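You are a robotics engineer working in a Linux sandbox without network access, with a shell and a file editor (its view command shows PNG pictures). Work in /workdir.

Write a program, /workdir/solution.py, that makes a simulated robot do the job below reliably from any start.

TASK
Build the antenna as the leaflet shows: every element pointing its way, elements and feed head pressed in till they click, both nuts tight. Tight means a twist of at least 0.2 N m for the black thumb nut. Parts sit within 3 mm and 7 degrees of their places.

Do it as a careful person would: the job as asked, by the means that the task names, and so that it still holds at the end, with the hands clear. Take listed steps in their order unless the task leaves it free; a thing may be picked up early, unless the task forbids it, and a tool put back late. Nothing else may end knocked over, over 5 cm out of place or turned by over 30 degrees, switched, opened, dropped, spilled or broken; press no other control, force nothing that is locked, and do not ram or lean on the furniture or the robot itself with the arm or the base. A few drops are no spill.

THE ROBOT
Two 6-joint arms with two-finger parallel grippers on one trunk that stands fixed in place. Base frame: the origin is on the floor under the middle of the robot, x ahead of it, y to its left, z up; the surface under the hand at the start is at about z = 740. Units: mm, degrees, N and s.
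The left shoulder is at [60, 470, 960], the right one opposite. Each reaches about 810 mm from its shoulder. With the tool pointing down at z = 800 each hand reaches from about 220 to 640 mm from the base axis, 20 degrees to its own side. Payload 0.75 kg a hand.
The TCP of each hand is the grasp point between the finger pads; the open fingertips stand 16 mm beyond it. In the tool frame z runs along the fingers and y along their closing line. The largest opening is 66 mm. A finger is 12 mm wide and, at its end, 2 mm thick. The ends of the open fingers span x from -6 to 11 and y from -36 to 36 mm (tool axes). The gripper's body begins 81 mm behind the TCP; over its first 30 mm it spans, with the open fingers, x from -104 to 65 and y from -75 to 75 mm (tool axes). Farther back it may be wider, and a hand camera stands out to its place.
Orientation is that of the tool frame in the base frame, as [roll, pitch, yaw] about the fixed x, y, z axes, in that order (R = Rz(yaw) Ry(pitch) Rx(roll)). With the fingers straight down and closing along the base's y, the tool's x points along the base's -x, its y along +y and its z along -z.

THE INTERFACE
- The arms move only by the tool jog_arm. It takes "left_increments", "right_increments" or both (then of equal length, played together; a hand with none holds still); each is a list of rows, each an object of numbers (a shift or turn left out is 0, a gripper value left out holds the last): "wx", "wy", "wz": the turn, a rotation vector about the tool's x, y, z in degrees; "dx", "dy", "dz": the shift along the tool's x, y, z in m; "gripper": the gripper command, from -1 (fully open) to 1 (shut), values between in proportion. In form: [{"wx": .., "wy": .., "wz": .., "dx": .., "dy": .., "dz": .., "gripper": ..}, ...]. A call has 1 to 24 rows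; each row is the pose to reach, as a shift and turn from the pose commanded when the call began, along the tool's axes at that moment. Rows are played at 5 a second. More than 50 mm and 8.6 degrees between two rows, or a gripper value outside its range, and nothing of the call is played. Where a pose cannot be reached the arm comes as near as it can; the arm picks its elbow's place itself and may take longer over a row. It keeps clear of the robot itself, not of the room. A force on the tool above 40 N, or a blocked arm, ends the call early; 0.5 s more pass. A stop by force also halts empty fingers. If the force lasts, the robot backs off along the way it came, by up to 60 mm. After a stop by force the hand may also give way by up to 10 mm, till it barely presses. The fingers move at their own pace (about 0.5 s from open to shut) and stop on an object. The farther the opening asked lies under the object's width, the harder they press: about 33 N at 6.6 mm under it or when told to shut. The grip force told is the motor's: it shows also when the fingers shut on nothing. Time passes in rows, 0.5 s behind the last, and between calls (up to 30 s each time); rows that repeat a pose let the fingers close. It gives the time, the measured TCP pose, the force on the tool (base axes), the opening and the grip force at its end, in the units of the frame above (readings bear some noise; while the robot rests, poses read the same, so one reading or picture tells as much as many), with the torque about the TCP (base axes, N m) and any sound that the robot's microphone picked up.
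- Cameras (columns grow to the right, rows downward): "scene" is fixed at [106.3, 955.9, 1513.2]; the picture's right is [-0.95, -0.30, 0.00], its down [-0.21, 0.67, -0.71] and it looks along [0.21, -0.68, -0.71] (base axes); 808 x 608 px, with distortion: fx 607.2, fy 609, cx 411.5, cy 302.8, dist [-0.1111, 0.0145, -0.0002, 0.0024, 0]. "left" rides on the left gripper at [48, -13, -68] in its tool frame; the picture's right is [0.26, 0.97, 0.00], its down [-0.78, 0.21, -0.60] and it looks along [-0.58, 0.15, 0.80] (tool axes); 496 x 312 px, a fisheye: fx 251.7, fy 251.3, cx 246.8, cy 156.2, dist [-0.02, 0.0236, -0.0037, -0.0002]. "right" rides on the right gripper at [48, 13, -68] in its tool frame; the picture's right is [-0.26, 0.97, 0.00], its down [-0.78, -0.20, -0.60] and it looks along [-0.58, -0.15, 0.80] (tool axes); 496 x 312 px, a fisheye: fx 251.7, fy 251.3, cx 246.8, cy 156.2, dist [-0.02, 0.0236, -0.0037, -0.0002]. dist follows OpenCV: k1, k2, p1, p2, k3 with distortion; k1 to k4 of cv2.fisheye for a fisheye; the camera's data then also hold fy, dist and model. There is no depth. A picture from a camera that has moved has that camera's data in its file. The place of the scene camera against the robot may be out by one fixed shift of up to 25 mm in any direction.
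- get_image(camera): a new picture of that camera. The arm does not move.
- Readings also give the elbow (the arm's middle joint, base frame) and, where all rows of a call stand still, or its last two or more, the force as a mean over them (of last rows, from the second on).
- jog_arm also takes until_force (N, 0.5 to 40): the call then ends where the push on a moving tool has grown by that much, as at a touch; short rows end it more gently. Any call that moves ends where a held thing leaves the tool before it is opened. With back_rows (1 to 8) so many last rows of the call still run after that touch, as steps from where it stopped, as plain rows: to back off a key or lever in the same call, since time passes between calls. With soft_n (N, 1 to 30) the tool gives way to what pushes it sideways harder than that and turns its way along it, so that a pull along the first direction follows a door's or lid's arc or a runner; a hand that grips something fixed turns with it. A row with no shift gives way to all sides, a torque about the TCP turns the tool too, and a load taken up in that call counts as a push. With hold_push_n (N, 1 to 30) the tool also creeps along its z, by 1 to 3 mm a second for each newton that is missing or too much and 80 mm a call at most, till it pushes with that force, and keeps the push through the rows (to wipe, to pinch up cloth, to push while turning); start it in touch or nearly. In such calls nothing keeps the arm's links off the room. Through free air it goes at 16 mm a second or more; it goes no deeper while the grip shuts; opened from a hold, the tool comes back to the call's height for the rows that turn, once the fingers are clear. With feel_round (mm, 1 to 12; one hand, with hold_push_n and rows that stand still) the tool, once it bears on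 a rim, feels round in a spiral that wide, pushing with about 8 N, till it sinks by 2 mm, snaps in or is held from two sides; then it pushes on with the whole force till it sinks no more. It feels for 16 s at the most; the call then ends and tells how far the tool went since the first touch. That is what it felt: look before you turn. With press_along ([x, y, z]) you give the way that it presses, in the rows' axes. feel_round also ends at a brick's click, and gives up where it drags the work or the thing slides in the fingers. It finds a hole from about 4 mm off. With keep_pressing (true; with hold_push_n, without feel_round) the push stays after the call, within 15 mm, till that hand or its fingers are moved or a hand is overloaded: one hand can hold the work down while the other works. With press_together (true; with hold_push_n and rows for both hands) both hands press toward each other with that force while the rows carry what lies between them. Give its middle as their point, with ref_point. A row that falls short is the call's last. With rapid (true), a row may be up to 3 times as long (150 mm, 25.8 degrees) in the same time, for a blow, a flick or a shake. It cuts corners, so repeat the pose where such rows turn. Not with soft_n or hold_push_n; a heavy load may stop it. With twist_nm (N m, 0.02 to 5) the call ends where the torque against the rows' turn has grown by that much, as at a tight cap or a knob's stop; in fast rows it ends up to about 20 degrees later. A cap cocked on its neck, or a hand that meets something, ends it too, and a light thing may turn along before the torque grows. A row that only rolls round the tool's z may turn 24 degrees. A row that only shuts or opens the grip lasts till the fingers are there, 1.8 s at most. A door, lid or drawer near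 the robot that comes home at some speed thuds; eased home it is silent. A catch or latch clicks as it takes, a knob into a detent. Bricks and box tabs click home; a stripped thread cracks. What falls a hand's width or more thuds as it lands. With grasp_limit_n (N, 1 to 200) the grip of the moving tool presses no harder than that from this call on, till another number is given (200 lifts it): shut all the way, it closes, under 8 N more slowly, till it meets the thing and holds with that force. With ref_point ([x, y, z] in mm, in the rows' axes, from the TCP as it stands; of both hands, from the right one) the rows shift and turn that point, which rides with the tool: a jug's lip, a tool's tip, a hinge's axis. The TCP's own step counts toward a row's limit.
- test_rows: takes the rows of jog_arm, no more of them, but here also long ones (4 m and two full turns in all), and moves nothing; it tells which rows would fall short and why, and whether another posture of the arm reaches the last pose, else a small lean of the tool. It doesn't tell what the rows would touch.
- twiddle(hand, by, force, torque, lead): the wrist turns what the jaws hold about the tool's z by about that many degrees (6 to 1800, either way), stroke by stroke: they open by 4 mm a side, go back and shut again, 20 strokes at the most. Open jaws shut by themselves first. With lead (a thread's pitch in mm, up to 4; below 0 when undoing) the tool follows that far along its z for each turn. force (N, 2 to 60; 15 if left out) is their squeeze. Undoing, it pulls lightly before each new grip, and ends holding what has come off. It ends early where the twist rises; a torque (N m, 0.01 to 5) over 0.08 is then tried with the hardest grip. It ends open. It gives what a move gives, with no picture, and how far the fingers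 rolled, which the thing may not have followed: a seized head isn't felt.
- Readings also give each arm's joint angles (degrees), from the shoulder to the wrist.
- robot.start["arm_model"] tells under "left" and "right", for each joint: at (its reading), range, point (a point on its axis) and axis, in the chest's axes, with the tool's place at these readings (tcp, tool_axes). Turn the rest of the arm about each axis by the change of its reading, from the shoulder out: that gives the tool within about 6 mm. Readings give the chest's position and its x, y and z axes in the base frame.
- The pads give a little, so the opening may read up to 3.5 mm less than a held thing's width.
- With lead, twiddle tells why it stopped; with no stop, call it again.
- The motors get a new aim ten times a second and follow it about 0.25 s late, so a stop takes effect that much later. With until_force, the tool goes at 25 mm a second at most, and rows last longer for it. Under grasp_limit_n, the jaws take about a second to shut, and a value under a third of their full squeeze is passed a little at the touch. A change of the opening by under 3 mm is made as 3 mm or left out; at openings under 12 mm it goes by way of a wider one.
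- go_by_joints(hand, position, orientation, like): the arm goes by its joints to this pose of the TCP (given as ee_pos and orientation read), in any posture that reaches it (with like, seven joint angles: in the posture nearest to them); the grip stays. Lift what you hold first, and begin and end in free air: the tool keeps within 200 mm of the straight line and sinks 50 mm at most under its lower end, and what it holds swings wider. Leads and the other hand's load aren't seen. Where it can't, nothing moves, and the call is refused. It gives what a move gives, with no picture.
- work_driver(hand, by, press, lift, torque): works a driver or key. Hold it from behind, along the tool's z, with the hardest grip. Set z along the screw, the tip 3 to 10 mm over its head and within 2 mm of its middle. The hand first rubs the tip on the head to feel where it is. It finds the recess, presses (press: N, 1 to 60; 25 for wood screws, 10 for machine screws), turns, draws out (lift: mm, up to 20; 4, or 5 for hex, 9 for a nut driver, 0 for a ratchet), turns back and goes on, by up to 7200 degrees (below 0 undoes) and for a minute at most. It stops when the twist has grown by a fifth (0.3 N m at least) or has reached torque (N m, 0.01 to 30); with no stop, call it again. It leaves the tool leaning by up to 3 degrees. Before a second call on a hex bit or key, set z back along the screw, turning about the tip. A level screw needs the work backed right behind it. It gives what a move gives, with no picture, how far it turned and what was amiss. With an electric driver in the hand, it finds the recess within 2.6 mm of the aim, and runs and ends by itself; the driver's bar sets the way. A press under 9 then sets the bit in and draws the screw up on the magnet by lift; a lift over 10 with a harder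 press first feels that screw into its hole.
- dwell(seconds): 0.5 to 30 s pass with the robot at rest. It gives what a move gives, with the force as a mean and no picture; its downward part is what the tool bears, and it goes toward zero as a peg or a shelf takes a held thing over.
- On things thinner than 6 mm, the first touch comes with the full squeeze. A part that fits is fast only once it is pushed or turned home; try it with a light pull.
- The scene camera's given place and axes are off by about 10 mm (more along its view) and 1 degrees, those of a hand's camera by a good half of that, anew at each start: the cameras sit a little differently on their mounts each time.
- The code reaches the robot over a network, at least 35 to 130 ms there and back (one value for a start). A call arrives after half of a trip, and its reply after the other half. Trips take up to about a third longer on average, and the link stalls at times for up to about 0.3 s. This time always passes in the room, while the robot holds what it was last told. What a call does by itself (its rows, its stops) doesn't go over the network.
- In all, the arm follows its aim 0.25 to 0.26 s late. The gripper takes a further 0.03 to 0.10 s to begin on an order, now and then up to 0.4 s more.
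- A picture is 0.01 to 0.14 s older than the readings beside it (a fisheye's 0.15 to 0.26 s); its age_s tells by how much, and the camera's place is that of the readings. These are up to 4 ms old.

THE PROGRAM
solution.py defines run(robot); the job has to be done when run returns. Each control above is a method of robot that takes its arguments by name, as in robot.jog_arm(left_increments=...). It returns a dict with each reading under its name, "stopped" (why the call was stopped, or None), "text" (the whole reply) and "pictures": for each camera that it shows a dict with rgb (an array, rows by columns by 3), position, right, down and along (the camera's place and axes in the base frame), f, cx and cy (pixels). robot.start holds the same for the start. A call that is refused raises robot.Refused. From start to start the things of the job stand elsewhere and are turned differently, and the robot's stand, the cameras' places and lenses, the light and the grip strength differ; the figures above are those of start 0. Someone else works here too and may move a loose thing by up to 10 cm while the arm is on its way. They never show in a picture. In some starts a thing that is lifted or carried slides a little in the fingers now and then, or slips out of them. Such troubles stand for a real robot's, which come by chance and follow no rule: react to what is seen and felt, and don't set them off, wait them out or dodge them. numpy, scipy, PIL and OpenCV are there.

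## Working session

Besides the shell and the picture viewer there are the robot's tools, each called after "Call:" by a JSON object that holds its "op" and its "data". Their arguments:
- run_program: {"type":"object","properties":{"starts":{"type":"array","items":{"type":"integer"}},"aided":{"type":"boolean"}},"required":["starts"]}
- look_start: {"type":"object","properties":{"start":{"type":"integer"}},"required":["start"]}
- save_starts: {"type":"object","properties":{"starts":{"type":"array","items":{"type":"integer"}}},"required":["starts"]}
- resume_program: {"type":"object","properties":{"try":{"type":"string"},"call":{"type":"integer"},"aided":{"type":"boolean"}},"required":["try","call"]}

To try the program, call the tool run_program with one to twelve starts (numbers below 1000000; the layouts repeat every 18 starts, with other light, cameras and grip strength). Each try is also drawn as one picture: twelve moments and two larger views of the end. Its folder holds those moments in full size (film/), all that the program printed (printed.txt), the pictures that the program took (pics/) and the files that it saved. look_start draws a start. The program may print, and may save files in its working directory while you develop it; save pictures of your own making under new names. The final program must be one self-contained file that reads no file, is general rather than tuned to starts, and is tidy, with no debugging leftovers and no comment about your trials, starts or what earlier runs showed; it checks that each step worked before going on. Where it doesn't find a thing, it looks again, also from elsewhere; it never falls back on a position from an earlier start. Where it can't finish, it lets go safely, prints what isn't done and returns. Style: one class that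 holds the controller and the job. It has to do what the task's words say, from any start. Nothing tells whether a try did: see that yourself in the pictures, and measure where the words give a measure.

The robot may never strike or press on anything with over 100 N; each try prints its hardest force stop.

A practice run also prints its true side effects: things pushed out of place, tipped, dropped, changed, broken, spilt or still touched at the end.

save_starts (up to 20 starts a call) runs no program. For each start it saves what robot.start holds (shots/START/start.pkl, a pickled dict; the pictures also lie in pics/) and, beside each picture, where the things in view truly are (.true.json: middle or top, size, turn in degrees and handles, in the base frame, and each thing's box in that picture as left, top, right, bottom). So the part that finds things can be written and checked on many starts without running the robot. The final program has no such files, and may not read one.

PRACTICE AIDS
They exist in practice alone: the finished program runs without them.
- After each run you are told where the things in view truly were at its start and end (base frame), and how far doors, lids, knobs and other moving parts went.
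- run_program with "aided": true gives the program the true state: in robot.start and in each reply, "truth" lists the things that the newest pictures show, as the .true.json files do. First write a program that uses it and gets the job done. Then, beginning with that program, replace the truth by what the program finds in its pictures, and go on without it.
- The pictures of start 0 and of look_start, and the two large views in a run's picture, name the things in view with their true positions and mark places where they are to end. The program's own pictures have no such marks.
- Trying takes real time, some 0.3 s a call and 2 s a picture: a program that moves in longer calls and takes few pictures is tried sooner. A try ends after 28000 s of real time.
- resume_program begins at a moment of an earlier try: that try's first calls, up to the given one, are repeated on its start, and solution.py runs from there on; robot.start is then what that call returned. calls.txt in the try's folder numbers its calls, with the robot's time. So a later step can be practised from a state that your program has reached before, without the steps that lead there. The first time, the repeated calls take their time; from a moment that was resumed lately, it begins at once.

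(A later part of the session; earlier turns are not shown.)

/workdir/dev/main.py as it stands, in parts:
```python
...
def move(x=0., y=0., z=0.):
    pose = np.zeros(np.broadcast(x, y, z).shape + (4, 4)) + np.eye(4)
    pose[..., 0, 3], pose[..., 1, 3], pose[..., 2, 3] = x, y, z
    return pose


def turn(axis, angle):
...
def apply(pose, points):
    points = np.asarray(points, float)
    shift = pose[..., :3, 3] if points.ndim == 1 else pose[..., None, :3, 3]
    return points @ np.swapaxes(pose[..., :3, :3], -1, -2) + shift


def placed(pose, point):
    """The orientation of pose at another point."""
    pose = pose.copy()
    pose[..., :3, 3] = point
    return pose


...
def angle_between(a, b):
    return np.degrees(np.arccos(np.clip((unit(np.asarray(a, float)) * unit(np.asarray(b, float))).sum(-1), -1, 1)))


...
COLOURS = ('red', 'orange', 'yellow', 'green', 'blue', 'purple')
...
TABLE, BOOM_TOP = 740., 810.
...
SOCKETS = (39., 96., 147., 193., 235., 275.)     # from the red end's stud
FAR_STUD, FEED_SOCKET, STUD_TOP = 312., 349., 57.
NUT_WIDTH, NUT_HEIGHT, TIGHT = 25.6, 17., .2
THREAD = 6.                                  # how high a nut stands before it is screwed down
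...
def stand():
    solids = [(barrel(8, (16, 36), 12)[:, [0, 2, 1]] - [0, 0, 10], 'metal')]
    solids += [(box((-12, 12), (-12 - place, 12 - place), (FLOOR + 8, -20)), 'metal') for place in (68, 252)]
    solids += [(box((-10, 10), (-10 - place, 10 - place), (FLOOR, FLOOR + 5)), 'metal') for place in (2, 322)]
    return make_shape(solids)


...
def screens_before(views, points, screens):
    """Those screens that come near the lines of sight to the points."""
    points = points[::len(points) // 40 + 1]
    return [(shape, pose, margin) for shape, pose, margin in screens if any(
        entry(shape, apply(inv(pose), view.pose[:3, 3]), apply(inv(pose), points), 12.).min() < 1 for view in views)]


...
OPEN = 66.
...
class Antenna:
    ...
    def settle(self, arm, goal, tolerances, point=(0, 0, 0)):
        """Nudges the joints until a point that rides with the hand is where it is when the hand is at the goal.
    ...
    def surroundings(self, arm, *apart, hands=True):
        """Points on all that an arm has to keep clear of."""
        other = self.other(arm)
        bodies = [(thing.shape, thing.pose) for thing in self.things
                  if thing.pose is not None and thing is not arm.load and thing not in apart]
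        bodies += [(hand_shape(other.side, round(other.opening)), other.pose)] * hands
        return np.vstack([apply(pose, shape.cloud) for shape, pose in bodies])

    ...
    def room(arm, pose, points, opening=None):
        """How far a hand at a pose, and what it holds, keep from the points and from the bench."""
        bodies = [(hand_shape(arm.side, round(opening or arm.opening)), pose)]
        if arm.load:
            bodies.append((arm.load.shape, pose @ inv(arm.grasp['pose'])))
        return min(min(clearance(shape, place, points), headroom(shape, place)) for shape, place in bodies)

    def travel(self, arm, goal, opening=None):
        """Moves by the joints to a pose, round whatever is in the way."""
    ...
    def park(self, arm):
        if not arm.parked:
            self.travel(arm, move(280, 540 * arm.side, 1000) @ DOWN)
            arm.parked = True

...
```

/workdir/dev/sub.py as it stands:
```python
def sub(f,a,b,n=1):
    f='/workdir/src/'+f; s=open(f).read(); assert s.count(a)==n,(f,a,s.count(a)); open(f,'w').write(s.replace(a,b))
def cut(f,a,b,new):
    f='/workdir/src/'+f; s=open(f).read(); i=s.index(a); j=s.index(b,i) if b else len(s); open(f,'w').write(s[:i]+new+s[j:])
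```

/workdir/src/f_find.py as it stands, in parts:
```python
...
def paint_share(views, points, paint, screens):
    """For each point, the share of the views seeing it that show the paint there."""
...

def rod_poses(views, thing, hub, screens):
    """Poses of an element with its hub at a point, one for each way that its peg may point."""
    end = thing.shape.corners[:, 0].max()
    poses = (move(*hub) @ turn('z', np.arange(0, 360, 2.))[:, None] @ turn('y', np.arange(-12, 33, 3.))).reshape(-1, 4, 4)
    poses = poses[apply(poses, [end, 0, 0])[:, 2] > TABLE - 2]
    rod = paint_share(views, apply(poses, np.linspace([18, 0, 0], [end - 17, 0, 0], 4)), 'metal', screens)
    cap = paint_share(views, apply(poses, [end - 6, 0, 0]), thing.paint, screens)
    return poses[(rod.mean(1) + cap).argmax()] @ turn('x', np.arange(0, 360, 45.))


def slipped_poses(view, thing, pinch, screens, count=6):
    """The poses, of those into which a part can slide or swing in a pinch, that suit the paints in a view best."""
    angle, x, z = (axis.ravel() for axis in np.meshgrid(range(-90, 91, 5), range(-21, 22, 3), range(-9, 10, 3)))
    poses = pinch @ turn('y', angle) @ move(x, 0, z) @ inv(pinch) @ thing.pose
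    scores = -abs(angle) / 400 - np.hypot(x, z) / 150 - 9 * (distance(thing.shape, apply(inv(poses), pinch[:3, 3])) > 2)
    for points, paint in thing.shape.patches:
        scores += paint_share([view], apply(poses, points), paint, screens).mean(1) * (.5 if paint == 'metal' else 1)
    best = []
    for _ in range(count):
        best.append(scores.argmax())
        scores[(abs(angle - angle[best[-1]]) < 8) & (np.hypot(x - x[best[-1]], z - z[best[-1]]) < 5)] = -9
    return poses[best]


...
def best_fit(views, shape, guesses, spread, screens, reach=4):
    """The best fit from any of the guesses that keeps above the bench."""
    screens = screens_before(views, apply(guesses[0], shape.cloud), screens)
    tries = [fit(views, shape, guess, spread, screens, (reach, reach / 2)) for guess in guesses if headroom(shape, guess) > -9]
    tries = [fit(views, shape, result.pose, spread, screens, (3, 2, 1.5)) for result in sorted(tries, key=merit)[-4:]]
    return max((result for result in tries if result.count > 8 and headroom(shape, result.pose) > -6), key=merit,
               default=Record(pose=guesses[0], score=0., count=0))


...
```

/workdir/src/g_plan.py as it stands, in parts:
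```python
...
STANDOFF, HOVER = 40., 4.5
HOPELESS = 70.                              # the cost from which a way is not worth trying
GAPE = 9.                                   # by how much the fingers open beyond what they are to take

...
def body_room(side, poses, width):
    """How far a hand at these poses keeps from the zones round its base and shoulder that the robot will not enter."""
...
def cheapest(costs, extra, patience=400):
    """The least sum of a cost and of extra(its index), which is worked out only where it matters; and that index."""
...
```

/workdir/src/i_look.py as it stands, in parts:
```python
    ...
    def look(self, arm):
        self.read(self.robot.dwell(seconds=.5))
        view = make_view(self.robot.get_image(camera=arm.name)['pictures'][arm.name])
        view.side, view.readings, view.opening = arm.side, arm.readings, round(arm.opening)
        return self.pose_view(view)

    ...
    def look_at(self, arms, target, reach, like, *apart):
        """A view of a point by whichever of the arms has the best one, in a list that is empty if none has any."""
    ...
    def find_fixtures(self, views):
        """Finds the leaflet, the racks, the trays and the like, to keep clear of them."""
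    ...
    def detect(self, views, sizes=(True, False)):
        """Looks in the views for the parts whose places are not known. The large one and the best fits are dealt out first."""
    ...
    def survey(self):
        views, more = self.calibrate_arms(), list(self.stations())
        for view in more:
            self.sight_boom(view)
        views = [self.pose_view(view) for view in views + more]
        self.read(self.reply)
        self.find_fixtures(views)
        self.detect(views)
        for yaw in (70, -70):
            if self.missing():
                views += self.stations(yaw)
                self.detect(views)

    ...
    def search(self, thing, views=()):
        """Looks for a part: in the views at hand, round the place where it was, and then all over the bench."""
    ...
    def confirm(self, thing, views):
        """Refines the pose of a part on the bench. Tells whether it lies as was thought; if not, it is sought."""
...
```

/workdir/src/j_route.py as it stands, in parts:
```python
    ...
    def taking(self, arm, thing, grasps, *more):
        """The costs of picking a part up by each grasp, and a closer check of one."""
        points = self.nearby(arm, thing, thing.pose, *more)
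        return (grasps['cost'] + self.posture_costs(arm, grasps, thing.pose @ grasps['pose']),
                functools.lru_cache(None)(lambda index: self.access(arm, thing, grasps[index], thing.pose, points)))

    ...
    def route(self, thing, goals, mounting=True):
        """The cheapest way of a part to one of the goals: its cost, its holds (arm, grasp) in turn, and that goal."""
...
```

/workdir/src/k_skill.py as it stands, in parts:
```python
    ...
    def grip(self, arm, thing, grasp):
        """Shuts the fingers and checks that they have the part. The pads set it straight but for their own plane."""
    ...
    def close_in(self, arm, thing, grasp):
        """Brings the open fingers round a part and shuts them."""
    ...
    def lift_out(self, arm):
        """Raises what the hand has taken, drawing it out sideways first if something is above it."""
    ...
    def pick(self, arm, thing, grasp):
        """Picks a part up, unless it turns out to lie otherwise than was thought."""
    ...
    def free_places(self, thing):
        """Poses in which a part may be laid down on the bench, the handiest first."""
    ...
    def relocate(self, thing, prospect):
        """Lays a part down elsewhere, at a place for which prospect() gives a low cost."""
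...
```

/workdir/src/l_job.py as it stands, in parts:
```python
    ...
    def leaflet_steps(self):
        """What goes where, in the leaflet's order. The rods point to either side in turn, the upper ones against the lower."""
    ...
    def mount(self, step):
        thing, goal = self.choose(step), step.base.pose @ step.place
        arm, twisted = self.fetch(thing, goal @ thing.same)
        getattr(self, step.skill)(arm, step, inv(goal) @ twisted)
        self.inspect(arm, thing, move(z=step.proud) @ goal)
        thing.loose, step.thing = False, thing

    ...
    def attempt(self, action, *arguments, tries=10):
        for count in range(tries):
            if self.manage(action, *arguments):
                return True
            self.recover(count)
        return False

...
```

```bash
cd /workdir; cat src/j_route.py src/l_job.py
```

```text
    # ------------------------------------------------------------ choosing how to hold a part

    def nearby(self, arm, thing, places, *more):
        """The points of the surroundings, and of more bodies (shape, pose), that a hand at work at some places can come near."""
        points = np.vstack([self.surroundings(arm, thing, hands=False)] + [apply(pose, shape.cloud) for shape, pose in more])
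        places = places.reshape(-1, 4, 4)[:, :3, 3]
        reach = thing.shape.radius * 2 + 260
        return points[((points > places.min(0) - reach) & (points < places.max(0) + reach)).all(1)]

    @staticmethod
    def posture_costs(arm, grasps, poses):
        """What speaks against having the open hand at these poses, the things around aside."""
        costs = lean(poses) / 20
        for width in np.unique(grasps['width']):
            some, opening = grasps['width'] == width, round(width + GAPE)
            costs[some] += crowding(headroom(hand_shape(arm.side, opening), poses[some]), .5, 3)
            for shifted, weight in ((poses[some], 1), (poses[some] @ move(z=-STANDOFF), .3), (move(z=STANDOFF) @ poses[some], .3)):
                costs[some] += weight * strain(arm.side, shifted, opening)
        return costs

    @staticmethod
    def access(arm, thing, grasp, pose, points):
        """The cost of the tightness of the open hand's way to a grasp of a part at a pose."""
        if clearance(hand_shape(arm.side, round(grasp['width'] + 5)), grasp['pose'], thing.shape.cloud, 2) < .8:
            return np.inf
        hand, room = hand_shape(arm.side, round(grasp['width'] + GAPE)), 7.
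        for back in (0, 10, 24, STANDOFF):
            room = clearance(hand, pose @ grasp['pose'] @ move(z=-back), points, room) if room > 1 else room
        return float(crowding(room, 1, 7))

    def taking(self, arm, thing, grasps, *more):
        """The costs of picking a part up by each grasp, and a closer check of one."""
        points = self.nearby(arm, thing, thing.pose, *more)
        return (grasps['cost'] + self.posture_costs(arm, grasps, thing.pose @ grasps['pose']),
                functools.lru_cache(None)(lambda index: self.access(arm, thing, grasps[index], thing.pose, points)))

    def setting(self, arm, thing, grasps, goals, usable):
        """The costs of setting a part at one of the goals by each grasp, and a closer check of one: added cost and goal."""
        points, costs = self.nearby(arm, thing, goals), np.full((len(grasps), len(goals)), np.inf)
        costs[usable] = self.posture_costs(arm, grasps[usable], goals @ grasps['pose'][usable, None])

        @functools.lru_cache(None)
        def check(index):
            cost, goal = cheapest(costs[index], lambda k: self.access(arm, thing, grasps[index], goals[k], points), 30)
            return cost - costs[index].min(), goal
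        return costs.min(1), check

    def meeting(self, giver, thing, held, wanted, points):
        """The cost of passing a part from one grasp to another, and the part's best pose for that."""
        holds = [(giver, held), (self.other(giver), wanted)]
        hands = [hand_shape(arm.side, round(grasp['width'] + GAPE)) for arm, grasp in holds]
        giving = apply(held['pose'], hands[0].cloud)
        room = min(clearance(hands[1], wanted['pose'] @ move(z=-back), giving, 10) for back in (0, 20))
        cost = crowding(room, 3, 10) + self.access(holds[1][0], thing, wanted, np.eye(4), giving[:0])
        if cost == np.inf:
            return cost, None
        poses, costs = meeting_poses(*[grasp['pose'] for _, grasp in holds[::giver.side]])
        for arm, grasp in holds:
            costs += strain(arm.side, poses @ grasp['pose']) + strain(arm.side, poses @ grasp['pose'] @ move(z=-STANDOFF)) / 2

        def trouble(index):
            bodies = [(thing.shape, poses[index])] + [(hand, poses[index] @ grasp['pose']) for hand, (_, grasp) in zip(hands, holds)]
            return crowding(min(min(clearance(*body, points, 22), headroom(*body)) for body in bodies), 18, 22)
        extra, index = cheapest(costs, trouble, 40)
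        return cost + extra, None if index is None else poses[index]

    def route(self, thing, goals, mounting=True):
        """The cheapest way of a part to one of the goals: its cost, its holds (arm, grasp) in turn, and that goal."""
        holder, best = self.holder(thing), Record(cost=HOPELESS, holds=None)
        grasps = np.append(thing.grasps, holder.grasp) if holder else thing.grasps
        last = np.arange(len(grasps)) == len(grasps) - 1
        takes = {arm.name: (np.where(last & (arm is holder), 0, np.inf), lambda index: 0.) if holder
                 else self.taking(arm, thing, grasps) for arm in self.arms}
        usable = grasps['firm'] if mounting else np.isfinite(np.minimum(takes['left'][0], takes['right'][0]))
        sets = {arm.name: self.setting(arm, thing, grasps, goals, usable) for arm in self.arms}
        points = self.surroundings(self.arms[0], thing, hands=False)
        points = points[points[:, 2] > TABLE + 30]
        for hops, first in itertools.product(range(3 if mounting else 1), self.arms):
            arms = [first, self.other(first), first][:hops + 1]
            costs = [takes[first.name][0]] + [np.where(last & bool(holder), np.inf, grasps['cost'] + 7)] * hops
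            costs[-1] = costs[-1] + sets[arms[-1].name][0]
            costs[1:-1] = [np.where(grasps['passing'], cost, np.inf) for cost in costs[1:-1]]
            layers = [np.argsort(cost)[:min(500, np.isfinite(cost).sum())] for cost in costs]
            if not min(map(len, layers)):
                continue
            edges = [passing_costs(grasps['pose'][a], grasps['pose'][b]) for a, b in zip(layers, layers[1:])]

            def check_node(layer, node):
                index = layers[layer][node]
                return ((takes[first.name][1](index) if layer == 0 else 0)
                        + (sets[arms[-1].name][1](index)[0] if layer == hops else 0))

            def check_edge(layer, a, b):
                return self.meeting(arms[layer], thing, grasps[layers[layer][a]], grasps[layers[layer + 1][b]], points)[0]

            cost, chain = cheapest_chain([cost[layer] for cost, layer in zip(costs, layers)], edges, check_node, check_edge, best.cost)
            if chain:
                best = Record(cost=cost, holds=[(arm, grasps[layer[node]].copy()) for arm, layer, node in zip(arms, layers, chain)],
                              goal=goals[sets[arms[-1].name][1](layers[-1][chain[-1]])[1]])
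        return best

    # ------------------------------------------------------------ the job

    def leaflet_steps(self):
        """What goes where, in the leaflet's order. The rods point to either side in turn, the upper ones against the lower."""
        def step(kind, paint, base, place, skill):
            return Record(kind=kind, paint=paint, base=base, place=place, skill=skill, thing=None, done=False,
                          proud=THREAD * (kind == 'nut'))

        def elements(base, first):
            return [step('element', colour, base, move(0, -place, 8) @ turn('z', first + 180 * index), 'plug_in')
                    for index, (colour, place) in enumerate(zip(COLOURS, SOCKETS))]
        lower, upper = self.boom, next(thing for thing in self.things if thing.kind == 'upper boom')
        return [*elements(lower, 0),
                step('spacer', 'brass', lower, move(0, 0, 10), 'slip_on'),
                step('spacer', 'white', lower, move(0, -FAR_STUD, 10), 'slip_on'),
                step('upper boom', 'many', lower, move(0, 0, 40), 'slip_on'),
                *[step('nut', 'black', upper, move(0, -place, NUT_HEIGHT / 2), 'slip_on') for place in (0, FAR_STUD)],
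                *elements(upper, 180),
                step('feed head', 'white', upper, move(0, -FEED_SOCKET, 11), 'plug_in')]

    def choose(self, step):
        """The part for a step: the one in hand, else the handiest, with a liking for one that the rods would roof over."""
        def cost(thing):
            x, y, _ = apply(inv(self.boom.pose) @ thing.pose, thing.shape.middle)
            roofed = (-FEED_SOCKET < y < 40) * max(0, 190 - abs(x)) / 6
            return self.route(thing, goals).cost - roofed * (step.base is self.boom) - 100 * bool(self.holder(thing))
        goals = step.base.pose @ step.place
        things = [thing for thing in self.things if thing.loose and (thing.kind, thing.paint) == (step.kind, step.paint)]
        goals = goals @ things[0].same
        known = [thing for thing in things if thing.pose is not None]
        return min(known, key=cost) if len(known) > 1 else (known or things)[0]

    def mount(self, step):
        thing, goal = self.choose(step), step.base.pose @ step.place
        arm, twisted = self.fetch(thing, goal @ thing.same)
        getattr(self, step.skill)(arm, step, inv(goal) @ twisted)
        self.inspect(arm, thing, move(z=step.proud) @ goal)
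        thing.loose, step.thing = False, thing

    def carry_out(self, step):
        if step.thing is None or step.thing.loose:
            self.mount(step)
        if step.kind == 'nut':
            self.tighten(step)
        step.done = True

    def inspect(self, arm, thing, goal):
        """Checks by sight that a part sits at its place."""
        view = self.look(arm)
        result = fit([view], thing.shape, goal, [1, 1, 1, 1, 1, 1], self.screens(thing), (4, 2, 1.5))
        thing.pose = result.pose if thing.kind == 'upper boom' else goal
        if result.score < .3:
            self.lose(thing)
            raise RuntimeError(f'the {thing.paint} {thing.kind} is not at its place')

    def recover(self, count):
        """Draws both hands clear after a mishap, and sees to it that the next try goes another way."""
        if self.tried:
            (thing, grasp), self.tried = self.tried, None
            far, turned = gap(thing.grasps['pose'], grasp['pose'])
            thing.grasps['cost'] += 3 * ((far < 12) & (turned < 25))
        for arm in self.arms:
            if arm.load and count % 2:
                arm.grasp['firm'] = False
            self.manage(self.check_load, arm)
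            if not arm.parked and self.room(arm, arm.pose, self.surroundings(arm)) < 10:
                back = move(z=25) @ arm.pose if arm.load else arm.pose @ move(z=-STANDOFF)
                self.manage(self.line, arm, back, None if arm.load else min(OPEN, arm.opening + 4))

    @staticmethod
    def manage(action, *arguments):
        """Tells whether an action went well; if not, prints why."""
        try:
            action(*arguments)
            return True
        except (RuntimeError, ValueError) as trouble:
            print(trouble)
            return False

    def attempt(self, action, *arguments, tries=10):
        for count in range(tries):
            if self.manage(action, *arguments):
                return True
            self.recover(count)
        return False

    def stand_down(self):
        """Lays down what a hand still holds, and takes both hands away."""
        for arm in self.arms:
            if arm.load and not self.attempt(self.relocate, arm.load, lambda: 0., tries=3):
                print(f'the {arm.name} hand finds no place to lay its part down')
        for arm in self.arms:
            self.attempt(self.park, arm, tries=3)

    def build(self):
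        if self.attempt(self.survey, tries=2):
            for step in self.steps:
                if not self.attempt(self.carry_out, step):
                    break
        self.stand_down()
        undone = [f'{step.paint} {step.kind}' for step in self.steps if not step.done]
        print('Not done: ' + ', '.join(undone) if undone else 'The antenna is built.')


def run(robot):
    Antenna(robot).build()
```

```bash
cd /workdir; cat src/k_skill.py; cat dev/devrun.py dev/t4.py dev/dry.py dev/dry2.py
```

```text
    # ------------------------------------------------------------ handling parts

    def grip(self, arm, thing, grasp):
        """Shuts the fingers and checks that they have the part. The pads set it straight but for their own plane."""
        off = to_step(inv(thing.pose @ grasp['pose']) @ arm.pose)
        grasp['pose'] = grasp['pose'] @ to_pose(off * [1, 0, 1, 0, 1, 0])
        self.set_fingers(arm, SHUT)
        if not grasp['width'] - 4.5 < arm.opening < grasp['width'] + 3.5:
            self.set_fingers(arm, max(arm.opening, grasp['width']) + GAPE)
            self.line(arm, arm.pose @ move(z=-STANDOFF))
            raise RuntimeError(f'the {arm.name} hand missed the {thing.paint} {thing.kind}')
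        arm.load, arm.grasp = thing, grasp

    def release(self, arm):
        """Opens the fingers a little and draws the hand back."""
        arm.load = None
        self.set_fingers(arm, arm.grasp['width'] + GAPE)
        self.line(arm, arm.pose @ move(z=-STANDOFF))

    def check_load(self, arm):
        if arm.load and arm.opening < arm.grasp['width'] - 4.8 - .2 * max(0, arm.grasp['width'] - 8):
            thing, arm.load = arm.load, None
            self.lose(thing)
            raise RuntimeError(f'the {thing.paint} {thing.kind} slipped out of the {arm.name} hand')

    def close_in(self, arm, thing, grasp):
        """Brings the open fingers round a part and shuts them."""
        goal = thing.pose @ grasp['pose']
        self.line(arm, goal @ move(z=-20), grasp['width'] + GAPE)
        self.settle(arm, goal @ move(z=-20), [1.5, 1.5, 2.5, 1.5, 1.5, 1.5])
        self.line(arm, goal @ move(z=-1), pace=6)
        self.settle(arm, goal, [1, 1, .7, 1.5, 1.5, 1.5])
        self.grip(arm, thing, grasp)

    def lift_out(self, arm):
        """Raises what the hand has taken, drawing it out sideways first if something is above it."""
        points, start = self.surroundings(arm, hands=False), arm.pose
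        along = np.degrees(np.arctan2(*arm.load.pose[1::-1, np.ptp(arm.load.shape.corners, axis=0).argmax()]))
        ways = [np.array([(0, 0, STANDOFF)])]
        for lift, length, heading in itertools.product((7, 16), (25, 50, 90, 140, 200, 260, 320), along + np.arange(0, 360, 30)):
            x, y, _ = apply(turn('z', heading), (length, 0, 0))
            ways.append(np.array([(0, 0, lift), (x, y, lift), (x, y, lift + STANDOFF)]))
        costs = np.array([norm(way[-1]) / 60 + strain(arm.side, move(*way.T) @ start, arm.opening).max() / 3 for way in ways])

        def trouble(index):
            corners, cost = np.vstack([(0, 0, 0), ways[index]]), 0.
            for a, b in zip(corners, corners[1:]):
                for shift in np.linspace(a, b, int(norm(b - a) / 7) + 2)[1:]:
                    needed = min(5, norm(shift) / 4 - 4)
                    cost += max(0, needed - self.room(arm, move(*shift) @ start, points))
                    if cost > 40:
                        return 40
            return cost
        index = cheapest(costs, trouble)[1]
        for shift in ways[index or 0]:
            self.line(arm, move(*shift) @ start, pace=8)
        self.check_load(arm)

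    def pick(self, arm, thing, grasp):
        """Picks a part up, unless it turns out to lie otherwise than was thought."""
        self.tried, like = (thing, grasp), thing.pose @ grasp['pose']
        middle = (like[:3, 3] + apply(thing.pose, thing.shape.middle if thing.kind == 'upper boom' else (0, 0, 0))) / 2
        views = self.look_at([arm], middle, 190, like @ turn('x', 20 * arm.side), thing)
        if views and not self.confirm(thing, views):
            return
        pose = thing.pose @ grasp['pose'] @ move(z=-STANDOFF)
        wide = min(self.room(arm, pose, self.surroundings(arm), OPEN), body_room(arm.side, pose[None], OPEN)[0] - 15) > 8
        self.park(self.other(arm))
        self.travel(arm, pose, OPEN if wide else grasp['width'] + GAPE)
        if self.confirm(thing, views + [self.look(arm)]):
            self.close_in(arm, thing, grasp)
            self.lift_out(arm)

    def hand_over(self, giver, grasp):
        """Passes a part to the other hand, unless it turns out to sit otherwise than was thought."""
        thing, taker, self.tried = giver.load, self.other(giver), (giver.load, grasp)
        pose = self.meeting(giver, thing, giver.grasp, grasp, self.surroundings(giver, hands=False))[1]
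        if gap(pose, thing.pose)[0] > 3 or gap(pose, thing.pose)[1] > 3:
            self.park(taker)
            self.travel(giver, pose @ giver.grasp['pose'])
            self.check_load(giver)
        self.travel(taker, thing.pose @ grasp['pose'] @ move(z=-STANDOFF), min(OPEN, grasp['width'] + 35))
        if self.measure_load(giver, self.look(taker)):
            self.close_in(taker, thing, grasp)
            self.release(giver)
            self.park(giver)
            self.check_load(taker)

    def fetch(self, thing, goals, mounting=True):
        """Gets a part into a hand that can set it at one of the goals. Gives that arm and that goal."""
        for _ in range(12):
            if thing.pose is None:
                self.search(thing)
            route, holder = self.route(thing, goals, mounting), self.holder(thing)
            if not route.holds and mounting:
                self.relocate(thing, lambda: self.route(thing, goals).cost)
            elif not route.holds:
                break
            elif not holder:
                self.pick(route.holds[0][0], thing, route.holds[0][1])
            elif len(route.holds) > 1:
                self.hand_over(holder, route.holds[1][1])
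            else:
                return holder, route.goal
        raise RuntimeError(f'the {thing.paint} {thing.kind} cannot be brought to its place')

    def free_places(self, thing):
        """Poses in which a part may be laid down on the bench, the handiest first."""
        ways = thing.alike if self.holder(thing) else thing.resting
        x, y, yaw = (axis.ravel() for axis in np.meshgrid(np.arange(-215, 120, 45), np.arange(-600, 300, 50), np.arange(0, 360, 45)))
        spots = self.boom.pose @ move(x, y, FLOOR) @ turn('z', yaw + 22 * (y % 100 > 0))
        poses = (spots[:, None] @ move(*-thing.shape.middle * [1, 1, 0]) @ ways).reshape(-1, 4, 4)
        poses = move(z=-headroom(thing.shape, poses)) @ poses
        poses = poses[self.vacant(apply(poses, thing.shape.corners[::5]), ()).all(1)]
        costs = norm(apply(poses, thing.shape.middle)[:, :2] - (340, 80), axis=1) + self.dice.uniform(0, 250, len(poses))
        points = self.surroundings(self.arms[0], thing, hands=False)
        points = points[points[:, 2] < TABLE + 50]
        return (pose for pose in poses[np.argsort(costs)] if clearance(thing.shape, pose, points, 22) >= 22)

    def relocate(self, thing, prospect):
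        """Lays a part down elsewhere, at a place for which prospect() gives a low cost."""
        places, options, holder, pose = self.free_places(thing), [], self.holder(thing), thing.pose
        for _ in range(25):
            goals = np.array(list(itertools.islice(places, 8)))
            route = self.route(thing, goals, False) if len(goals) else None
            if route and route.holds:
                thing.pose = route.goal
                if holder:
                    holder.load = None
                options.append((route.cost + prospect(), route.goal))
                thing.pose = pose
                if holder:
                    holder.load = thing
            if sum(cost < HOPELESS for cost, _ in options) > 3:
                break
        cost, goal = min(options, key=lambda option: option[0], default=(np.inf, None))
        if cost >= HOPELESS:
            raise RuntimeError(f'the {thing.paint} {thing.kind} cannot be got at')
        self.lay_down(*self.fetch(thing, goal[None], False))

    def lay_down(self, arm, goal):
        pose = goal @ arm.grasp['pose']
        self.park(self.other(arm))
        self.travel(arm, move(z=25) @ pose)
        self.check_load(arm)
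        self.line(arm, move(z=2) @ pose, pace=6)
        self.settle(arm, pose, [4, 4, .8, 2, 2, 3])
        self.release(arm)

    # ------------------------------------------------------------ mounting parts

    def aim(self, arm, step, twist, height, tolerances=(.5, .5, 2.2, 1.2, 1.2, 1.2)):
        """Holds a part at a height above its place. twist: which of its like ways round it is to take.
        Gives the pose that the part is to have, as the hand's camera sees it."""
        thing = arm.load
        foot = (0, thing.shape.middle[1], thing.shape.corners[:, 2].min())
        self.park(self.other(arm))
        self.travel(arm, move(z=height + 14) @ step.base.pose @ step.place @ twist @ arm.grasp['pose'])
        for above in (height + 4, height):
            self.check_load(arm)
            view = self.look(arm)
            if not self.measure_load(arm, view):
                raise RuntimeError(f'the {thing.paint} {thing.kind} has shifted in the {arm.name} hand')
            site = self.site(view, step)
            pose = move(z=above) @ site @ twist @ arm.grasp['pose']
            self.line(arm, pose, pace=5)
            self.settle(arm, pose, tolerances, apply(inv(twist @ arm.grasp['pose']), foot))
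        return site

    def press(self, arm, force, **options):
        """Presses straight down. Tells whether something was heard to snap in."""
        self.line(arm, move(z=-1) @ arm.pose)
        reply = self.jog(arm, np.zeros((5, 6)), hold_push_n=force, press_along=(-arm.tool[2, :3]).tolist(), **options)
        arm.lead = np.zeros(6)
        return any(line.startswith('heard') and ('snap' in line or 'click' in line) for line in reply['text'].split('\n'))

    @staticmethod
    def height_over(site, thing):
        return apply(inv(site) @ thing.pose, thing.shape.middle)[2] - thing.shape.middle[2]

    def give_up_try(self, arm, site, height, trouble):
        self.check_load(arm)
        self.line(arm, move(z=max(height - self.height_over(site, arm.load), 0) + 10) @ arm.pose, pace=5)
        raise RuntimeError(f'the {arm.load.paint} {arm.load.kind} {trouble}')

    def plug_in(self, arm, step, twist):
        """Presses an element or the feed head into its square hole until it snaps."""
        thing = arm.load
        height = HOVER - thing.shape.corners[:, 2].min() - step.place[2, 3]
        site = self.aim(arm, step, twist, height)
        snapped = self.press(arm, 28, feel_round=3)
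        for pitch, roll in ((0, 0), (3, 0), (-3, 0), (6, 1.5), (-6, -1.5)):
            depth = self.height_over(site, thing)
            if snapped or depth > height - 6:
                break
            mouth = site @ twist @ move(z=-step.place[2, 3])
            rocked = mouth @ turn('y', pitch) @ turn('x', roll) @ move(z=step.place[2, 3] + max(depth, 0) + 1)
            self.line(arm, rocked @ arm.grasp['pose'])
            snapped = self.press(arm, 30)
        if not snapped:
            self.give_up_try(arm, site, height, 'did not snap in')
        self.release(arm)

    @staticmethod
    def over_stud(step, thing):
        """The height above its place at which a part just clears the stud."""
        return BOOM_TOP + STUD_TOP + HOVER - thing.shape.corners[:, 2].min() - (step.base.pose @ step.place)[2, 3]

    def slip_on(self, arm, step, twist):
        """Lowers a spacer or a nut over its stud, or the upper boom over both."""
        thing = arm.load
        height = self.over_stud(step, thing)
        site = self.aim(arm, step, twist, height, (.5, .5, 2, .4, 1, .15) if thing.kind == 'upper boom' else (.5, .5, 2.2, 1.2, 1.2, 3))
        for _ in range(4):
            self.press(arm, 9, feel_round=3)
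            left = self.height_over(site, thing)
            if left < step.proud + 2.5:
                return self.release(arm)
            self.line(arm, move(z=left + 1.5) @ site @ twist @ arm.grasp['pose'])
        self.give_up_try(arm, site, height, 'did not go on')

    def stroke(self, seat):
        """The arm that can turn a nut farthest in one stroke, and the poses of its hand along that stroke, a row apart.
        Upright, the hand turns about the wrist's axis; where that is out of reach, it leans and swings round the nut."""
        options = []
        for arm, tilt in itertools.product(self.arms, range(-32, 33, 8)):
            poses = (seat @ turn('z', -np.arange(0, 540, 7.5)) @ move(z=3 + abs(tilt) / 15) @ DOWN
                     @ turn('y', tilt) @ move(0 if tilt else TIP[0, 3], 0, 5))
            joints = solve_joints(arm.side, poses @ inv(TIP))
            for first, count in itertools.product(range(48), range(7, 24, 2)):
                some = joints[first:first + count]
                if leeway(some).min() > 3 and abs(np.diff(some, axis=0)).max() < 20:
                    cost = abs(tilt) / 4 - count + 2 * crowding(leeway(some).min(), 3, 15)
                    options.append((cost, arm, poses[first:first + count]))
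        if not options:
            raise RuntimeError('neither hand can turn the nut')
        return min(options, key=lambda option: option[0])[1:]

    def wring(self, arm, path):
        """Turns a seated nut on in small steps, until the pads slip on it. Gives the hardest twist that was read."""
        twists = []
        for _ in range(5):
            self.follow(arm, (arm.joints + (path[1] - path[0]) / 3)[None])
            twists.append(self.reply[arm.name + '_moment'][2])
        return max(twists)

    def tighten(self, step):
        """Screws a nut down stroke by stroke, bearing lightly on it, until it is seen to be down and felt to be tight."""
        nut, seat = step.thing, step.base.pose @ step.place
        arm, poses = self.stroke(seat)
        path, idling, seated, tight = solve_joints(arm.side, poses @ inv(TIP)), [], False, False
        self.park(self.other(arm))
        self.travel(arm, poses[0] @ move(z=-STANDOFF), NUT_WIDTH + 20)
        self.line(arm, poses[0])
        for _ in range(int(THREAD * 60 / len(poses)) + 8):
            self.settle(arm, poses[0], [1.2, 1.2, 2, 2, 2, 5])
            self.set_fingers(arm, SHUT)
            gone = arm.opening < NUT_WIDTH - 5
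            if seated:
                seated, tight = False, self.wring(arm, path) - np.median(idling or [.1]) > TIGHT
            elif not gone:
                seated = self.follow(arm, path[1:] - path[0] + arm.joints, twist_nm=.15, hold_push_n=3,
                                     press_along=(-arm.tool[2, :3]).tolist())
                idling += [self.reply[arm.name + '_moment'][2]] * (not seated)
            self.set_fingers(arm, NUT_WIDTH + 20)
            self.follow(arm, path[gap(poses, arm.pose)[1].argmin()::-1])
            if tight:
                nut.pose = fit([self.look(arm)], nut.shape, seat, [1, 1, 3, 1, 1, 1], self.screens(nut), (6, 4, 2, 1.5)).pose
                tight = self.height_over(seat, nut) < 1.6
            if tight or gone:
                break
        self.line(arm, arm.pose @ move(z=-STANDOFF))
        if gone:
            nut.loose = True
            self.lose(nut)
        if gone or not tight:
            raise RuntimeError('the nut has come off its stud' if gone else 'the nut is not tight')
import sys,os,time,traceback; sys.path.insert(0,'/workdir/dev')
from dbg import *
import main
T0=time.time()
def say(*a):
    with open('notes.txt','a') as f: print(*a,file=f)
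class Proxy:
    def __init__(s,robot,n=0): s.robot=robot; s.n=n; s.start=robot.start; s.Refused=robot.Refused; s.pics=0
    def __getattr__(s,name):
        f=getattr(s.robot,name)
        def g(**k):
            s.n+=1; r=f(**k)
            if name=='get_image': s.pics+=1
            else:
                txt=[l for l in r['text'].split('\n') if l.strip() and not l.startswith(('left_','right_','chest','t:','left joints','right joints','stops so far'))]
                if txt and name!='dwell' or 'hold_push_n' in k and 'twist_nm' not in k or 'heard' in r['text']: say(f'   #{s.n}',name,*[f'{a[:6]}={b}' for a,b in k.items() if 'incr' not in a and a not in('hand','press_along')],' | '.join(txt).replace('; the commanded pose is now the measured one','').replace('tool went since the first touch','went').replace('it sank and bears again, or is held from two sides','sank')[:400])
            return r
        return g
def P6(P): return None if P is None else np.r_[P[:3,3],Rotation.from_matrix(P[:3,:3]).as_euler('xyz',degrees=True)].round(1).tolist()
def nm(t): return f'{t.paint} {t.kind}{t.number}'
class Dev(Antenna):
    def look(s,arm):
        v=super().look(arm); os.makedirs('views',exist_ok=True); s.nv=getattr(s,'nv',0)+1; v.n=s.nv
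        d=dict(vars(v),image=v.image.astype('u1'),mask=None,things=[(t.number,t.pose) for t in s.things],arms=[(a.pose,a.opening) for a in s.arms],mount=arm.mount,call=s.robot.n)
        pickle.dump(d,open(f'views/{s.nv}.pkl','wb')); return v
    def save(s,tag):
        s.read(s.robot.dwell(seconds=.5)); os.makedirs('ck',exist_ok=True)
        st={k:v for k,v in vars(s).items() if k not in('robot','reply')}
        masks=[a.masks for a in s.arms]
        for a in s.arms: a.masks={}
        keep=[(t,t.grasps) for t in s.things if hasattr(t,'grasps')]
        for t,_ in keep: t.grasps=None
        pickle.dump(st,open(f'ck/{s.robot.n}.pkl','wb'))
        for t,g in keep: t.grasps=g
        for a,m in zip(s.arms,masks): a.masks=m
        say(f'== ck {s.robot.n} {tag} t={s.reply["t"]:.0f} real={time.time()-T0:.0f} cpu={time.process_time():.0f} view={getattr(s,"nv",0)}')
def restore(c,path):
    st=pickle.load(open(path,'rb')); vars(c).update(st); G={}; refresh(c)
    for t in c.things:
        if hasattr(t,'grasps'):
            if (t.kind,t.paint) not in G: G[t.kind,t.paint]=make_grasps(t.kind,t.shape)
            t.grasps=G[t.kind,t.paint]; t.same,t.alike,t.resting=attitudes(t.kind,t.shape)
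    if not hasattr(c,'dice'): c.dice=np.random.default_rng(0)
    return c
def begin(robot,cls=Dev):
    if robot.start['t']>1:
        path=open('/workdir/dev/resume.txt').read().strip(); c=restore(cls.__new__(cls),path)
        c.robot=Proxy(robot,int(os.path.basename(path)[:-4])); c.read(robot.start); return c,True
    return cls(Proxy(robot)),False
def gs(g):
    P=g['pose']; return 'w%.0f p%s z%s y%s'%(g['width'],P[:3,3].round(1).tolist(),P[:3,2].round(2).tolist(),P[:3,1].round(1).tolist())
def st(P): return to_step(P).round(1).tolist()
def wrapm(name,report):
    f=getattr(Antenna,name)
    def g(s,*a,**k):
        pre=report(s,None,*a,**k); r=f(s,*a,**k); report(s,(r,pre),*a,**k); return r
    setattr(Dev,name,g)
LAST={}
_fit=main.fit
def fit2(*a,**k):
    r=_fit(*a,**k); LAST.setdefault('fits',[]).append(r); del LAST['fits'][:-60]; return r
main.fit=fit2
def r_route(s,o,t,*a,**k):
    if o and not getattr(s,'quiet',0): say(f' #{s.robot.n} route',nm(t),'%.1f'%o[0].cost,*[a.name[0]+' '+gs(g) for a,g in o[0].holds or []])
def r_confirm(s,o,t,v):
    if not o: LAST['fits']=[]; return t.pose
    F=LAST['fits']; say(f'  v{s.nv} confirm',o[0],st(inv(o[1])@t.pose),'head %.1f'%headroom(t.shape,t.pose),'flat %.2f/%d free %.2f last %.2f/%d'%(F[-3].score,F[-3].count,F[-2].score,F[-1].score,F[-1].count))
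def r_load(s,o,a,v):
    if not o: LAST['fits']=[]; return a.load.pose
    b=max(LAST['fits'],key=merit); say(f'  v{s.nv} load',o[0],st(inv(o[1])@a.load.pose),'sc %.2f/%d n%d'%(b.score,b.count,len(LAST['fits'])))
def r_site(s,o,v,step):
    if o: b=LAST['fits'][-1]; LAST['site']=o[0]; say('   site',st(inv(step.base.pose@step.place)@o[0]),'sc %.2f/%d'%(b.score,b.count))
def r_press(s,o,a,*x,**k):
    r=st(inv(LAST['site'])@a.load.pose) if a.load and 'site' in LAST else None
    if not o: return r
    say('   press',o[1],'->',r,o[0],a.opening)
def r_inspect(s,o,a,t,goal):
    if o: b=LAST['fits'][-1]; say(f'  v{s.nv} inspect',st(inv(goal)@b.pose),'sc %.2f/%d'%(b.score,b.count))
def quiet(name):
    f=getattr(Antenna,name)
    def g(s,*a,**k):
        s.quiet=getattr(s,'quiet',0)+1
        try: return f(s,*a,**k)
        finally: s.quiet-=1
    setattr(Dev,name,g)
quiet('choose')
main.print=lambda *a: say('!!',*a)
def r_settle(s,o,a,goal,tol,point=(0,0,0)):
    if not o: LAST['trace']=[(a.pose,a.joints)]; return s.robot.n
    T=LAST.pop('trace')
    if not o[0] or s.robot.n-o[1]>8:
        say('   settle',o[0],s.robot.n-o[1],(apply(a.pose,point)-apply(goal,point)).round(1),st(a.pose@inv(goal))[3:])
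        say('     trace',a.joints.round(),*[(apply(P,point)-apply(goal,point)).round(1).tolist() for P,J in T]); say('     tracej',*[(J-a.joints).round(2).tolist() for P,J in T])
def r_follow(s,o,a,*x,**k):
    if o and 'trace' in LAST: LAST['trace'].append((a.pose,a.joints))
def r_grip(s,o,a,t,g):
    if not o: return a.pose
    say(f'  #{s.robot.n} grip',a.name,a.opening,'moved',st(inv(o[1])@a.pose))
for n,r in dict(follow=r_follow,route=r_route,confirm=r_confirm,measure_load=r_load,site=r_site,settle=r_settle,grip=r_grip,press=r_press,inspect=r_inspect).items(): wrapm(n,r)
def refresh(c):
    for t in c.things:
        if t.kind=='element': t.shape=element(t.paint)
        if t.kind=='feed head': t.shape=feed_head()
        if t.kind=='nut': t.shape=collar(12.8, NUT_HEIGHT, 'black')
        if t.kind=='stand': t.shape=stand()
        if t.kind=='base plate': t.shape=base_plate()
        if t.kind=='spacer': t.shape=collar(10,20,t.paint)
        if t.kind=='upper boom': t.shape=upper_boom()

def r_wring(s,o,a,p):
    if o: say('   wring',o[0])
def r_tighten(s,o,step):
    if o: say('   tight h %.1f'%s.height_over(step.base.pose@step.place,step.thing))
def r_stroke(s,o,seat):
    if o: say('   stroke',o[0][0].name,len(o[0][1]),lean(o[0][1][0]).round())
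def r_carry(s,o,step):
    if o: s.save(f'step {s.steps.index(step)} {step.paint} {step.kind}')
def r_survey(s,o):
    if o: say(P6(s.boom.pose),[len(a.sightings) for a in s.arms],[t.kind for t in s.things[23:]],'missing',[nm(t) for t in s.missing()]); s.save('survey')
def r_reloc(s,o,t,p):
    if not o: say('  relocate',nm(t),P6(t.pose))
def r_search(s,o,t,*a):
    say('  search',nm(t),*([P6(t.pose)] if o else ['...']))
for n,r in dict(wring=r_wring,tighten=r_tighten,stroke=r_stroke,carry_out=r_carry,survey=r_survey,search=r_search).items(): wrapm(n,r)
quiet('relocate'); _rl=Dev.relocate
def _reloc(s,t,p): say('  relocate',nm(t),P6(t.pose)); return _rl(s,t,p)
Dev.relocate=_reloc
def _manage(action,*a):
    try: action(*a); return True
    except (RuntimeError,ValueError) as e:
        say('!!',e if isinstance(e,RuntimeError) else traceback.format_exc()); return False
Dev.manage=staticmethod(_manage)
from devrun import *
STOP=int(open('/workdir/dev/stop.txt').read())
def run(robot):
    c,resumed=begin(robot)
    try:
        if STOP==0: c.survey(); return
        c.steps=c.steps[:STOP]
        c.build()
    except Exception: say(traceback.format_exc())
from off import *
def first_ck(run): return min(int(os.path.basename(p)[:-4]) for p in glob.glob(rdir(run)+'/ck/*.pkl'))
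def dry(run,upto=None,verbose=True):
    c=load(run,first_ck(run)); c.steps=c.leaflet_steps(); out=[]; t0=time.time()
    for i,step in enumerate(c.steps):
        t=c.choose(step); G=step.base.pose@step.place
        if i==upto: return c,step,t,G
        if t.pose is not None:
            r=c.route(t,G@t.same); out.append('%.0f/%d'%(r.cost,len(r.holds or []))+(' [%d %s %s]'%(i,nm(t),(t.pose[:3,3]-c.boom.pose[:3,3]*[1,1,0]).round().astype(int).tolist()) if r.cost>45 else ''))
        t.pose=G; t.loose=False
    print(run,'%.0fs'%(time.time()-t0),' '.join(out),flush=True)
if __name__=='__main__':
    for r in sys.argv[1:]: dry(r)
from dry import *
def takes(c,t):
    o=[]
    for a in c.arms:
        costs,chk=c.taking(a,t,t.grasps); n=np.isfinite(costs).sum(); cost,i=cheapest(costs,chk,5000)
        rank=(costs<costs[i]).sum() if i is not None else -1
        o.append('%s n%d min %.0f best %.0f rank %d'%(a.name[0],n,costs.min(),cost,rank)+(' lean %.0f'%lean(t.pose@t.grasps['pose'][i]) if i is not None else ''))
    return ' | '.join(o)
for r,k in [(0,15),(1,17),(2,15),(2,17),(3,13),(3,17),(5,17),(6,8),(6,11),(6,12),(6,15),(6,16),(6,17),(8,10),(8,11),(8,14),(8,15),(8,16)]:
    run=f'028_start{r}'; c,step,t,G=dry(run,k); print(r,k,nm(t),t.pose[:3,3].round(),'\n   late:',takes(c,t))
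    c0=load(run,first_ck(run)); t0=c0.things[t.number]; print('   early:',takes(c0,t0),'route %.0f'%c0.route(t0,G@t.same).cost,flush=True)
```

```bash
cd /workdir/dev; cat sub.py off.py build.py nt.sh; cat > /tmp/ed1.py <<'EOF'
from sub import *
cut('f_find.py','def rod_poses','def slipped_poses','''def rod_poses(views, thing, hub, screens):
    """Poses of an element with its hub at a point: for the likeliest ways of its rod, each way that its peg may point."""
    end = thing.shape.corners[:, 0].max()
    poses = (move(*hub) @ turn('z', np.arange(0, 360, 2.))[:, None] @ turn('y', np.arange(-12, 33, 3.))).reshape(-1, 4, 4)
    poses = poses[apply(poses, [end, 0, 0])[:, 2] > TABLE - 2]
    rod = paint_share(views, apply(poses, np.linspace([18, 0, 0], [end - 17, 0, 0], 4)), 'metal', screens)
    scores, best = rod.mean(1) + paint_share(views, apply(poses, [end - 6, 0, 0]), thing.paint, screens), []
    least = scores.max() - .4
    while len(best) < 4 and scores.max() > least:
        best.append(scores.argmax())
        scores[angle_between(poses[:, :3, 0], poses[best[-1], :3, 0]) < 15] = -1
    return (poses[best, None] @ turn('x', np.arange(0, 360, 45.))).reshape(-1, 4, 4)


''')
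sub('f_find.py',"screens = screens_before(views, apply(guesses[0], shape.cloud), screens)",
 "screens = screens_before(views, apply(guesses, shape.cloud).reshape(-1, 3), screens)")
sub('i_look.py',"""        self.find_fixtures(views)
        self.detect(views)
        for yaw""","""        if all(thing.kind != 'leaflet' for thing in self.things):
            self.find_fixtures(views)
        self.detect(views)
        for yaw""")
# picking askew
sub('k_skill.py','''        """Brings the open fingers round a part and shuts them."""''','''        """Brings the open fingers round a part."""''')
sub('k_skill.py','''        self.settle(arm, goal, [1, 1, .7, 1.5, 1.5, 1.5])
        self.grip(arm, thing, grasp)
''','''        self.settle(arm, goal, [1, 1, .7, 1.5, 1.5, 1.5])
''')
cut('k_skill.py','    def pick(','    def hand_over','''    def pick(self, arm, thing, grasp, askew=None):
        """Picks a part up, unless it turns out to lie otherwise than was thought. askew: how the open hand is to stand."""
        stance = grasp if askew is None else askew
        self.tried, like = (thing, grasp), thing.pose @ stance['pose']
        middle = (like[:3, 3] + apply(thing.pose, thing.shape.middle if thing.kind == 'upper boom' else (0, 0, 0))) / 2
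        views = self.look_at([arm], middle, 190, like @ turn('x', 20 * arm.side), thing)
        if views and not self.confirm(thing, views):
            return
        pose = thing.pose @ stance['pose'] @ move(z=-STANDOFF)
        wide = min(self.room(arm, pose, self.surroundings(arm), OPEN), body_room(arm.side, pose[None], OPEN)[0] - 15) > 8
        self.park(self.other(arm))
        self.travel(arm, pose, OPEN if wide else stance['width'] + GAPE)
        if self.confirm(thing, views + [self.look(arm)]):
            self.close_in(arm, thing, stance)
            self.grip(arm, thing, grasp)
            self.lift_out(arm)

    def pick_askew(self, thing):
        """Picks up a part that no hand can take squarely: the pads turn it as they shut."""
        options, square = [], thing.pose @ thing.grasps['pose']
        for arm, yaw, pitch in itertools.product(self.arms, (0, -20, 20, -40, 40, -55, 55), (0, 10)):
            askew = thing.grasps.copy()
            askew['pose'] = inv(thing.pose) @ placed(turn('y', pitch) @ turn('z', yaw) @ square, square[:, :3, 3])
            askew['width'] = np.minimum(askew['width'] + abs(yaw) / 3 + pitch / 4, OPEN - GAPE)
            cost, index = cheapest(*self.taking(arm, thing, askew))
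            options.append((cost + abs(yaw) / 8 + pitch / 5, arm, askew, index))
        cost, arm, askew, index = min(options, key=lambda option: option[0])
        if cost < HOPELESS:
            self.pick(arm, thing, thing.grasps[index].copy(), askew[index])

''')
sub('k_skill.py','''            self.close_in(taker, thing, grasp)
''','''            self.close_in(taker, thing, grasp)
            self.grip(taker, thing, grasp)
''')
sub('k_skill.py','''        places, options, holder, pose = self.free_places(thing)''','''        if not self.holder(thing) and self.reach_cost(thing) > AWKWARD:
            self.pick_askew(thing)
        places, options, holder, pose = self.free_places(thing)''')
sub('g_plan.py',"HOPELESS = 70.                              # the cost from which a way is not worth trying",
 "HOPELESS = 70.                              # the cost from which a way is not worth trying\nAWKWARD = 22.                               # the cost from which a part is better picked up askew")
sub('j_route.py','''    def setting(self''','''    def reach_cost(self, thing):
        """The cost of the easiest way to pick a part up."""
        return min(cheapest(*self.taking(arm, thing, thing.grasps))[0] for arm in self.arms)

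    def setting(self''')
cut('l_job.py','    def leaflet_steps','    def mount(','''    def leaflet_steps(self):
        """What goes where, in the leaflet's order. The rods point to either side in turn, the upper ones against the lower."""
        def add(kind, paint, base, place, skill):
            part = next(thing for thing in self.things if (thing.kind, thing.paint) == (kind, paint)
                        and all(step.part is not thing for step in steps))
            steps.append(Record(number=len(steps), kind=kind, paint=paint, base=base, place=place, skill=skill, part=part,
                                thing=None, done=False, proud=THREAD * (kind == 'nut')))
            return part

        def add_elements(base, first):
            for index, (colour, place) in enumerate(zip(COLOURS, SOCKETS)):
                add('element', colour, base, move(0, -place, 8) @ turn('z', first + 180 * index), 'plug_in')

        steps = []
        add_elements(self.boom, 0)
        add('spacer', 'brass', self.boom, move(0, 0, 10), 'slip_on')
        add('spacer', 'white', self.boom, move(0, -FAR_STUD, 10), 'slip_on')
        upper = add('upper boom', 'many', self.boom, move(0, 0, 40), 'slip_on')
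        for stud in (0, FAR_STUD):
            add('nut', 'black', upper, move(0, -stud, NUT_HEIGHT / 2), 'slip_on')
        add_elements(upper, 180)
        add('feed head', 'white', upper, move(0, -FEED_SOCKET, 11), 'plug_in')
        return steps

    def foresee(self, step, whole=True):
        """What it will cost to mount a step's part, or just to pick it up, once the steps before are done."""
        thing, poses = step.part, [thing.pose for thing in self.things]
        if thing.pose is None:
            return HOPELESS
        for earlier in self.steps[:step.number]:
            earlier.part.pose = earlier.base.pose @ earlier.place
        cost = self.route(thing, step.base.pose @ step.place @ thing.same).cost if whole else self.reach_cost(thing)
        for other, pose in zip(self.things, poses):
            other.pose = pose
        return cost

    def allot(self):
        """Of two like parts, gives the earlier step the one that would be harder to get at later on."""
        for early, late in itertools.combinations(self.steps, 2):
            if (early.kind, early.paint) == (late.kind, late.paint):
                costs = []
                for _ in range(2):
                    costs.append(sum(min(self.foresee(step), 45) for step in (early, late)))
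                    early.part, late.part = late.part, early.part
                if costs[1] < costs[0]:
                    early.part, late.part = late.part, early.part

    def make_way(self, step):
        """Lays a step's part elsewhere if the growing antenna would bar the way to it."""
        thing = step.part
        if thing.pose is None:
            self.search(thing)
        if self.holder(thing) or self.foresee(step, False) > min(self.reach_cost(thing) + 2.5, AWKWARD):
            self.relocate(thing, lambda: self.foresee(step))

    def choose(self, step):
        """The part for a step: the one in hand, else one whose place is known, for choice the one allotted to it."""
        things = [thing for thing in self.things if thing.loose and (thing.kind, thing.paint) == (step.kind, step.paint)]
        return min(things, key=lambda thing: (not self.holder(thing), thing.pose is None, thing is not step.part))

''')
sub('l_job.py','''        if self.attempt(self.survey, tries=2):
            for step in self.steps:
''','''        if self.attempt(self.survey, tries=2):
            self.allot()
            for step in self.steps:
                self.attempt(self.make_way, step, tries=3)
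            for step in self.steps:
''')
EOF
PYTHONPATH=. python3 /tmp/ed1.py; python3 build.py
```

```text
def sub(f,a,b,n=1):
    f='/workdir/src/'+f; s=open(f).read(); assert s.count(a)==n,(f,a,s.count(a)); open(f,'w').write(s.replace(a,b))
def cut(f,a,b,new):
    f='/workdir/src/'+f; s=open(f).read(); i=s.index(a); j=s.index(b,i) if b else len(s); open(f,'w').write(s[:i]+new+s[j:])
from devrun import *
import glob
def rdir(run): return glob.glob(f'/workdir/runs/{run}*')[0]
def load(run,n=None):
    d=rdir(run); n=n or max(int(os.path.basename(p)[:-4]) for p in glob.glob(d+'/ck/*.pkl'))
    return restore(Antenna.__new__(Antenna),f'{d}/ck/{n}.pkl')
def mk(c,d,repose=False):
    v=Record(**d); v.image=v.image.astype('f4'); v.mask=np.full(v.image.shape[:2],1e9,'f4'); P=v.pose; c.pose_view(v)
    if not repose: v.pose=P
    return v
def view(c,run,n,repose=False): return mk(c,pickle.load(open(f'{rdir(run)}/views/{n}.pkl','rb')),repose)
def sviews(c,run): return [mk(c,d) for d in pickle.load(open(rdir(run)+'/survey.pkl','rb'))]
def at(c,v):
    for n,P in v.things:
        if n<len(c.things): c.things[n].pose=P
def over(c,v,s=2,things=None):
    im=canvas(v,s)
    for t in things or c.things:
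        if t.pose is not None and t.kind!='shoulders': draw(im,v,t.shape,t.pose,c.screens(t),pitch=3)
    return im
import glob
src=''.join(open(f).read() for f in sorted(glob.glob('/workdir/src/[a-z]_*.py')))
open('/workdir/dev/main.py','w').write(src)
#!/bin/bash
# nt.sh RUN [all]: compact notes
if [ -n "$2" ]; then cat /workdir/runs/$1*/notes.txt | cut -c1-200; else cat /workdir/runs/$1*/notes.txt | grep -v "trace\|route \|confirm True\| site \| grip " | cut -c1-170; fi
```

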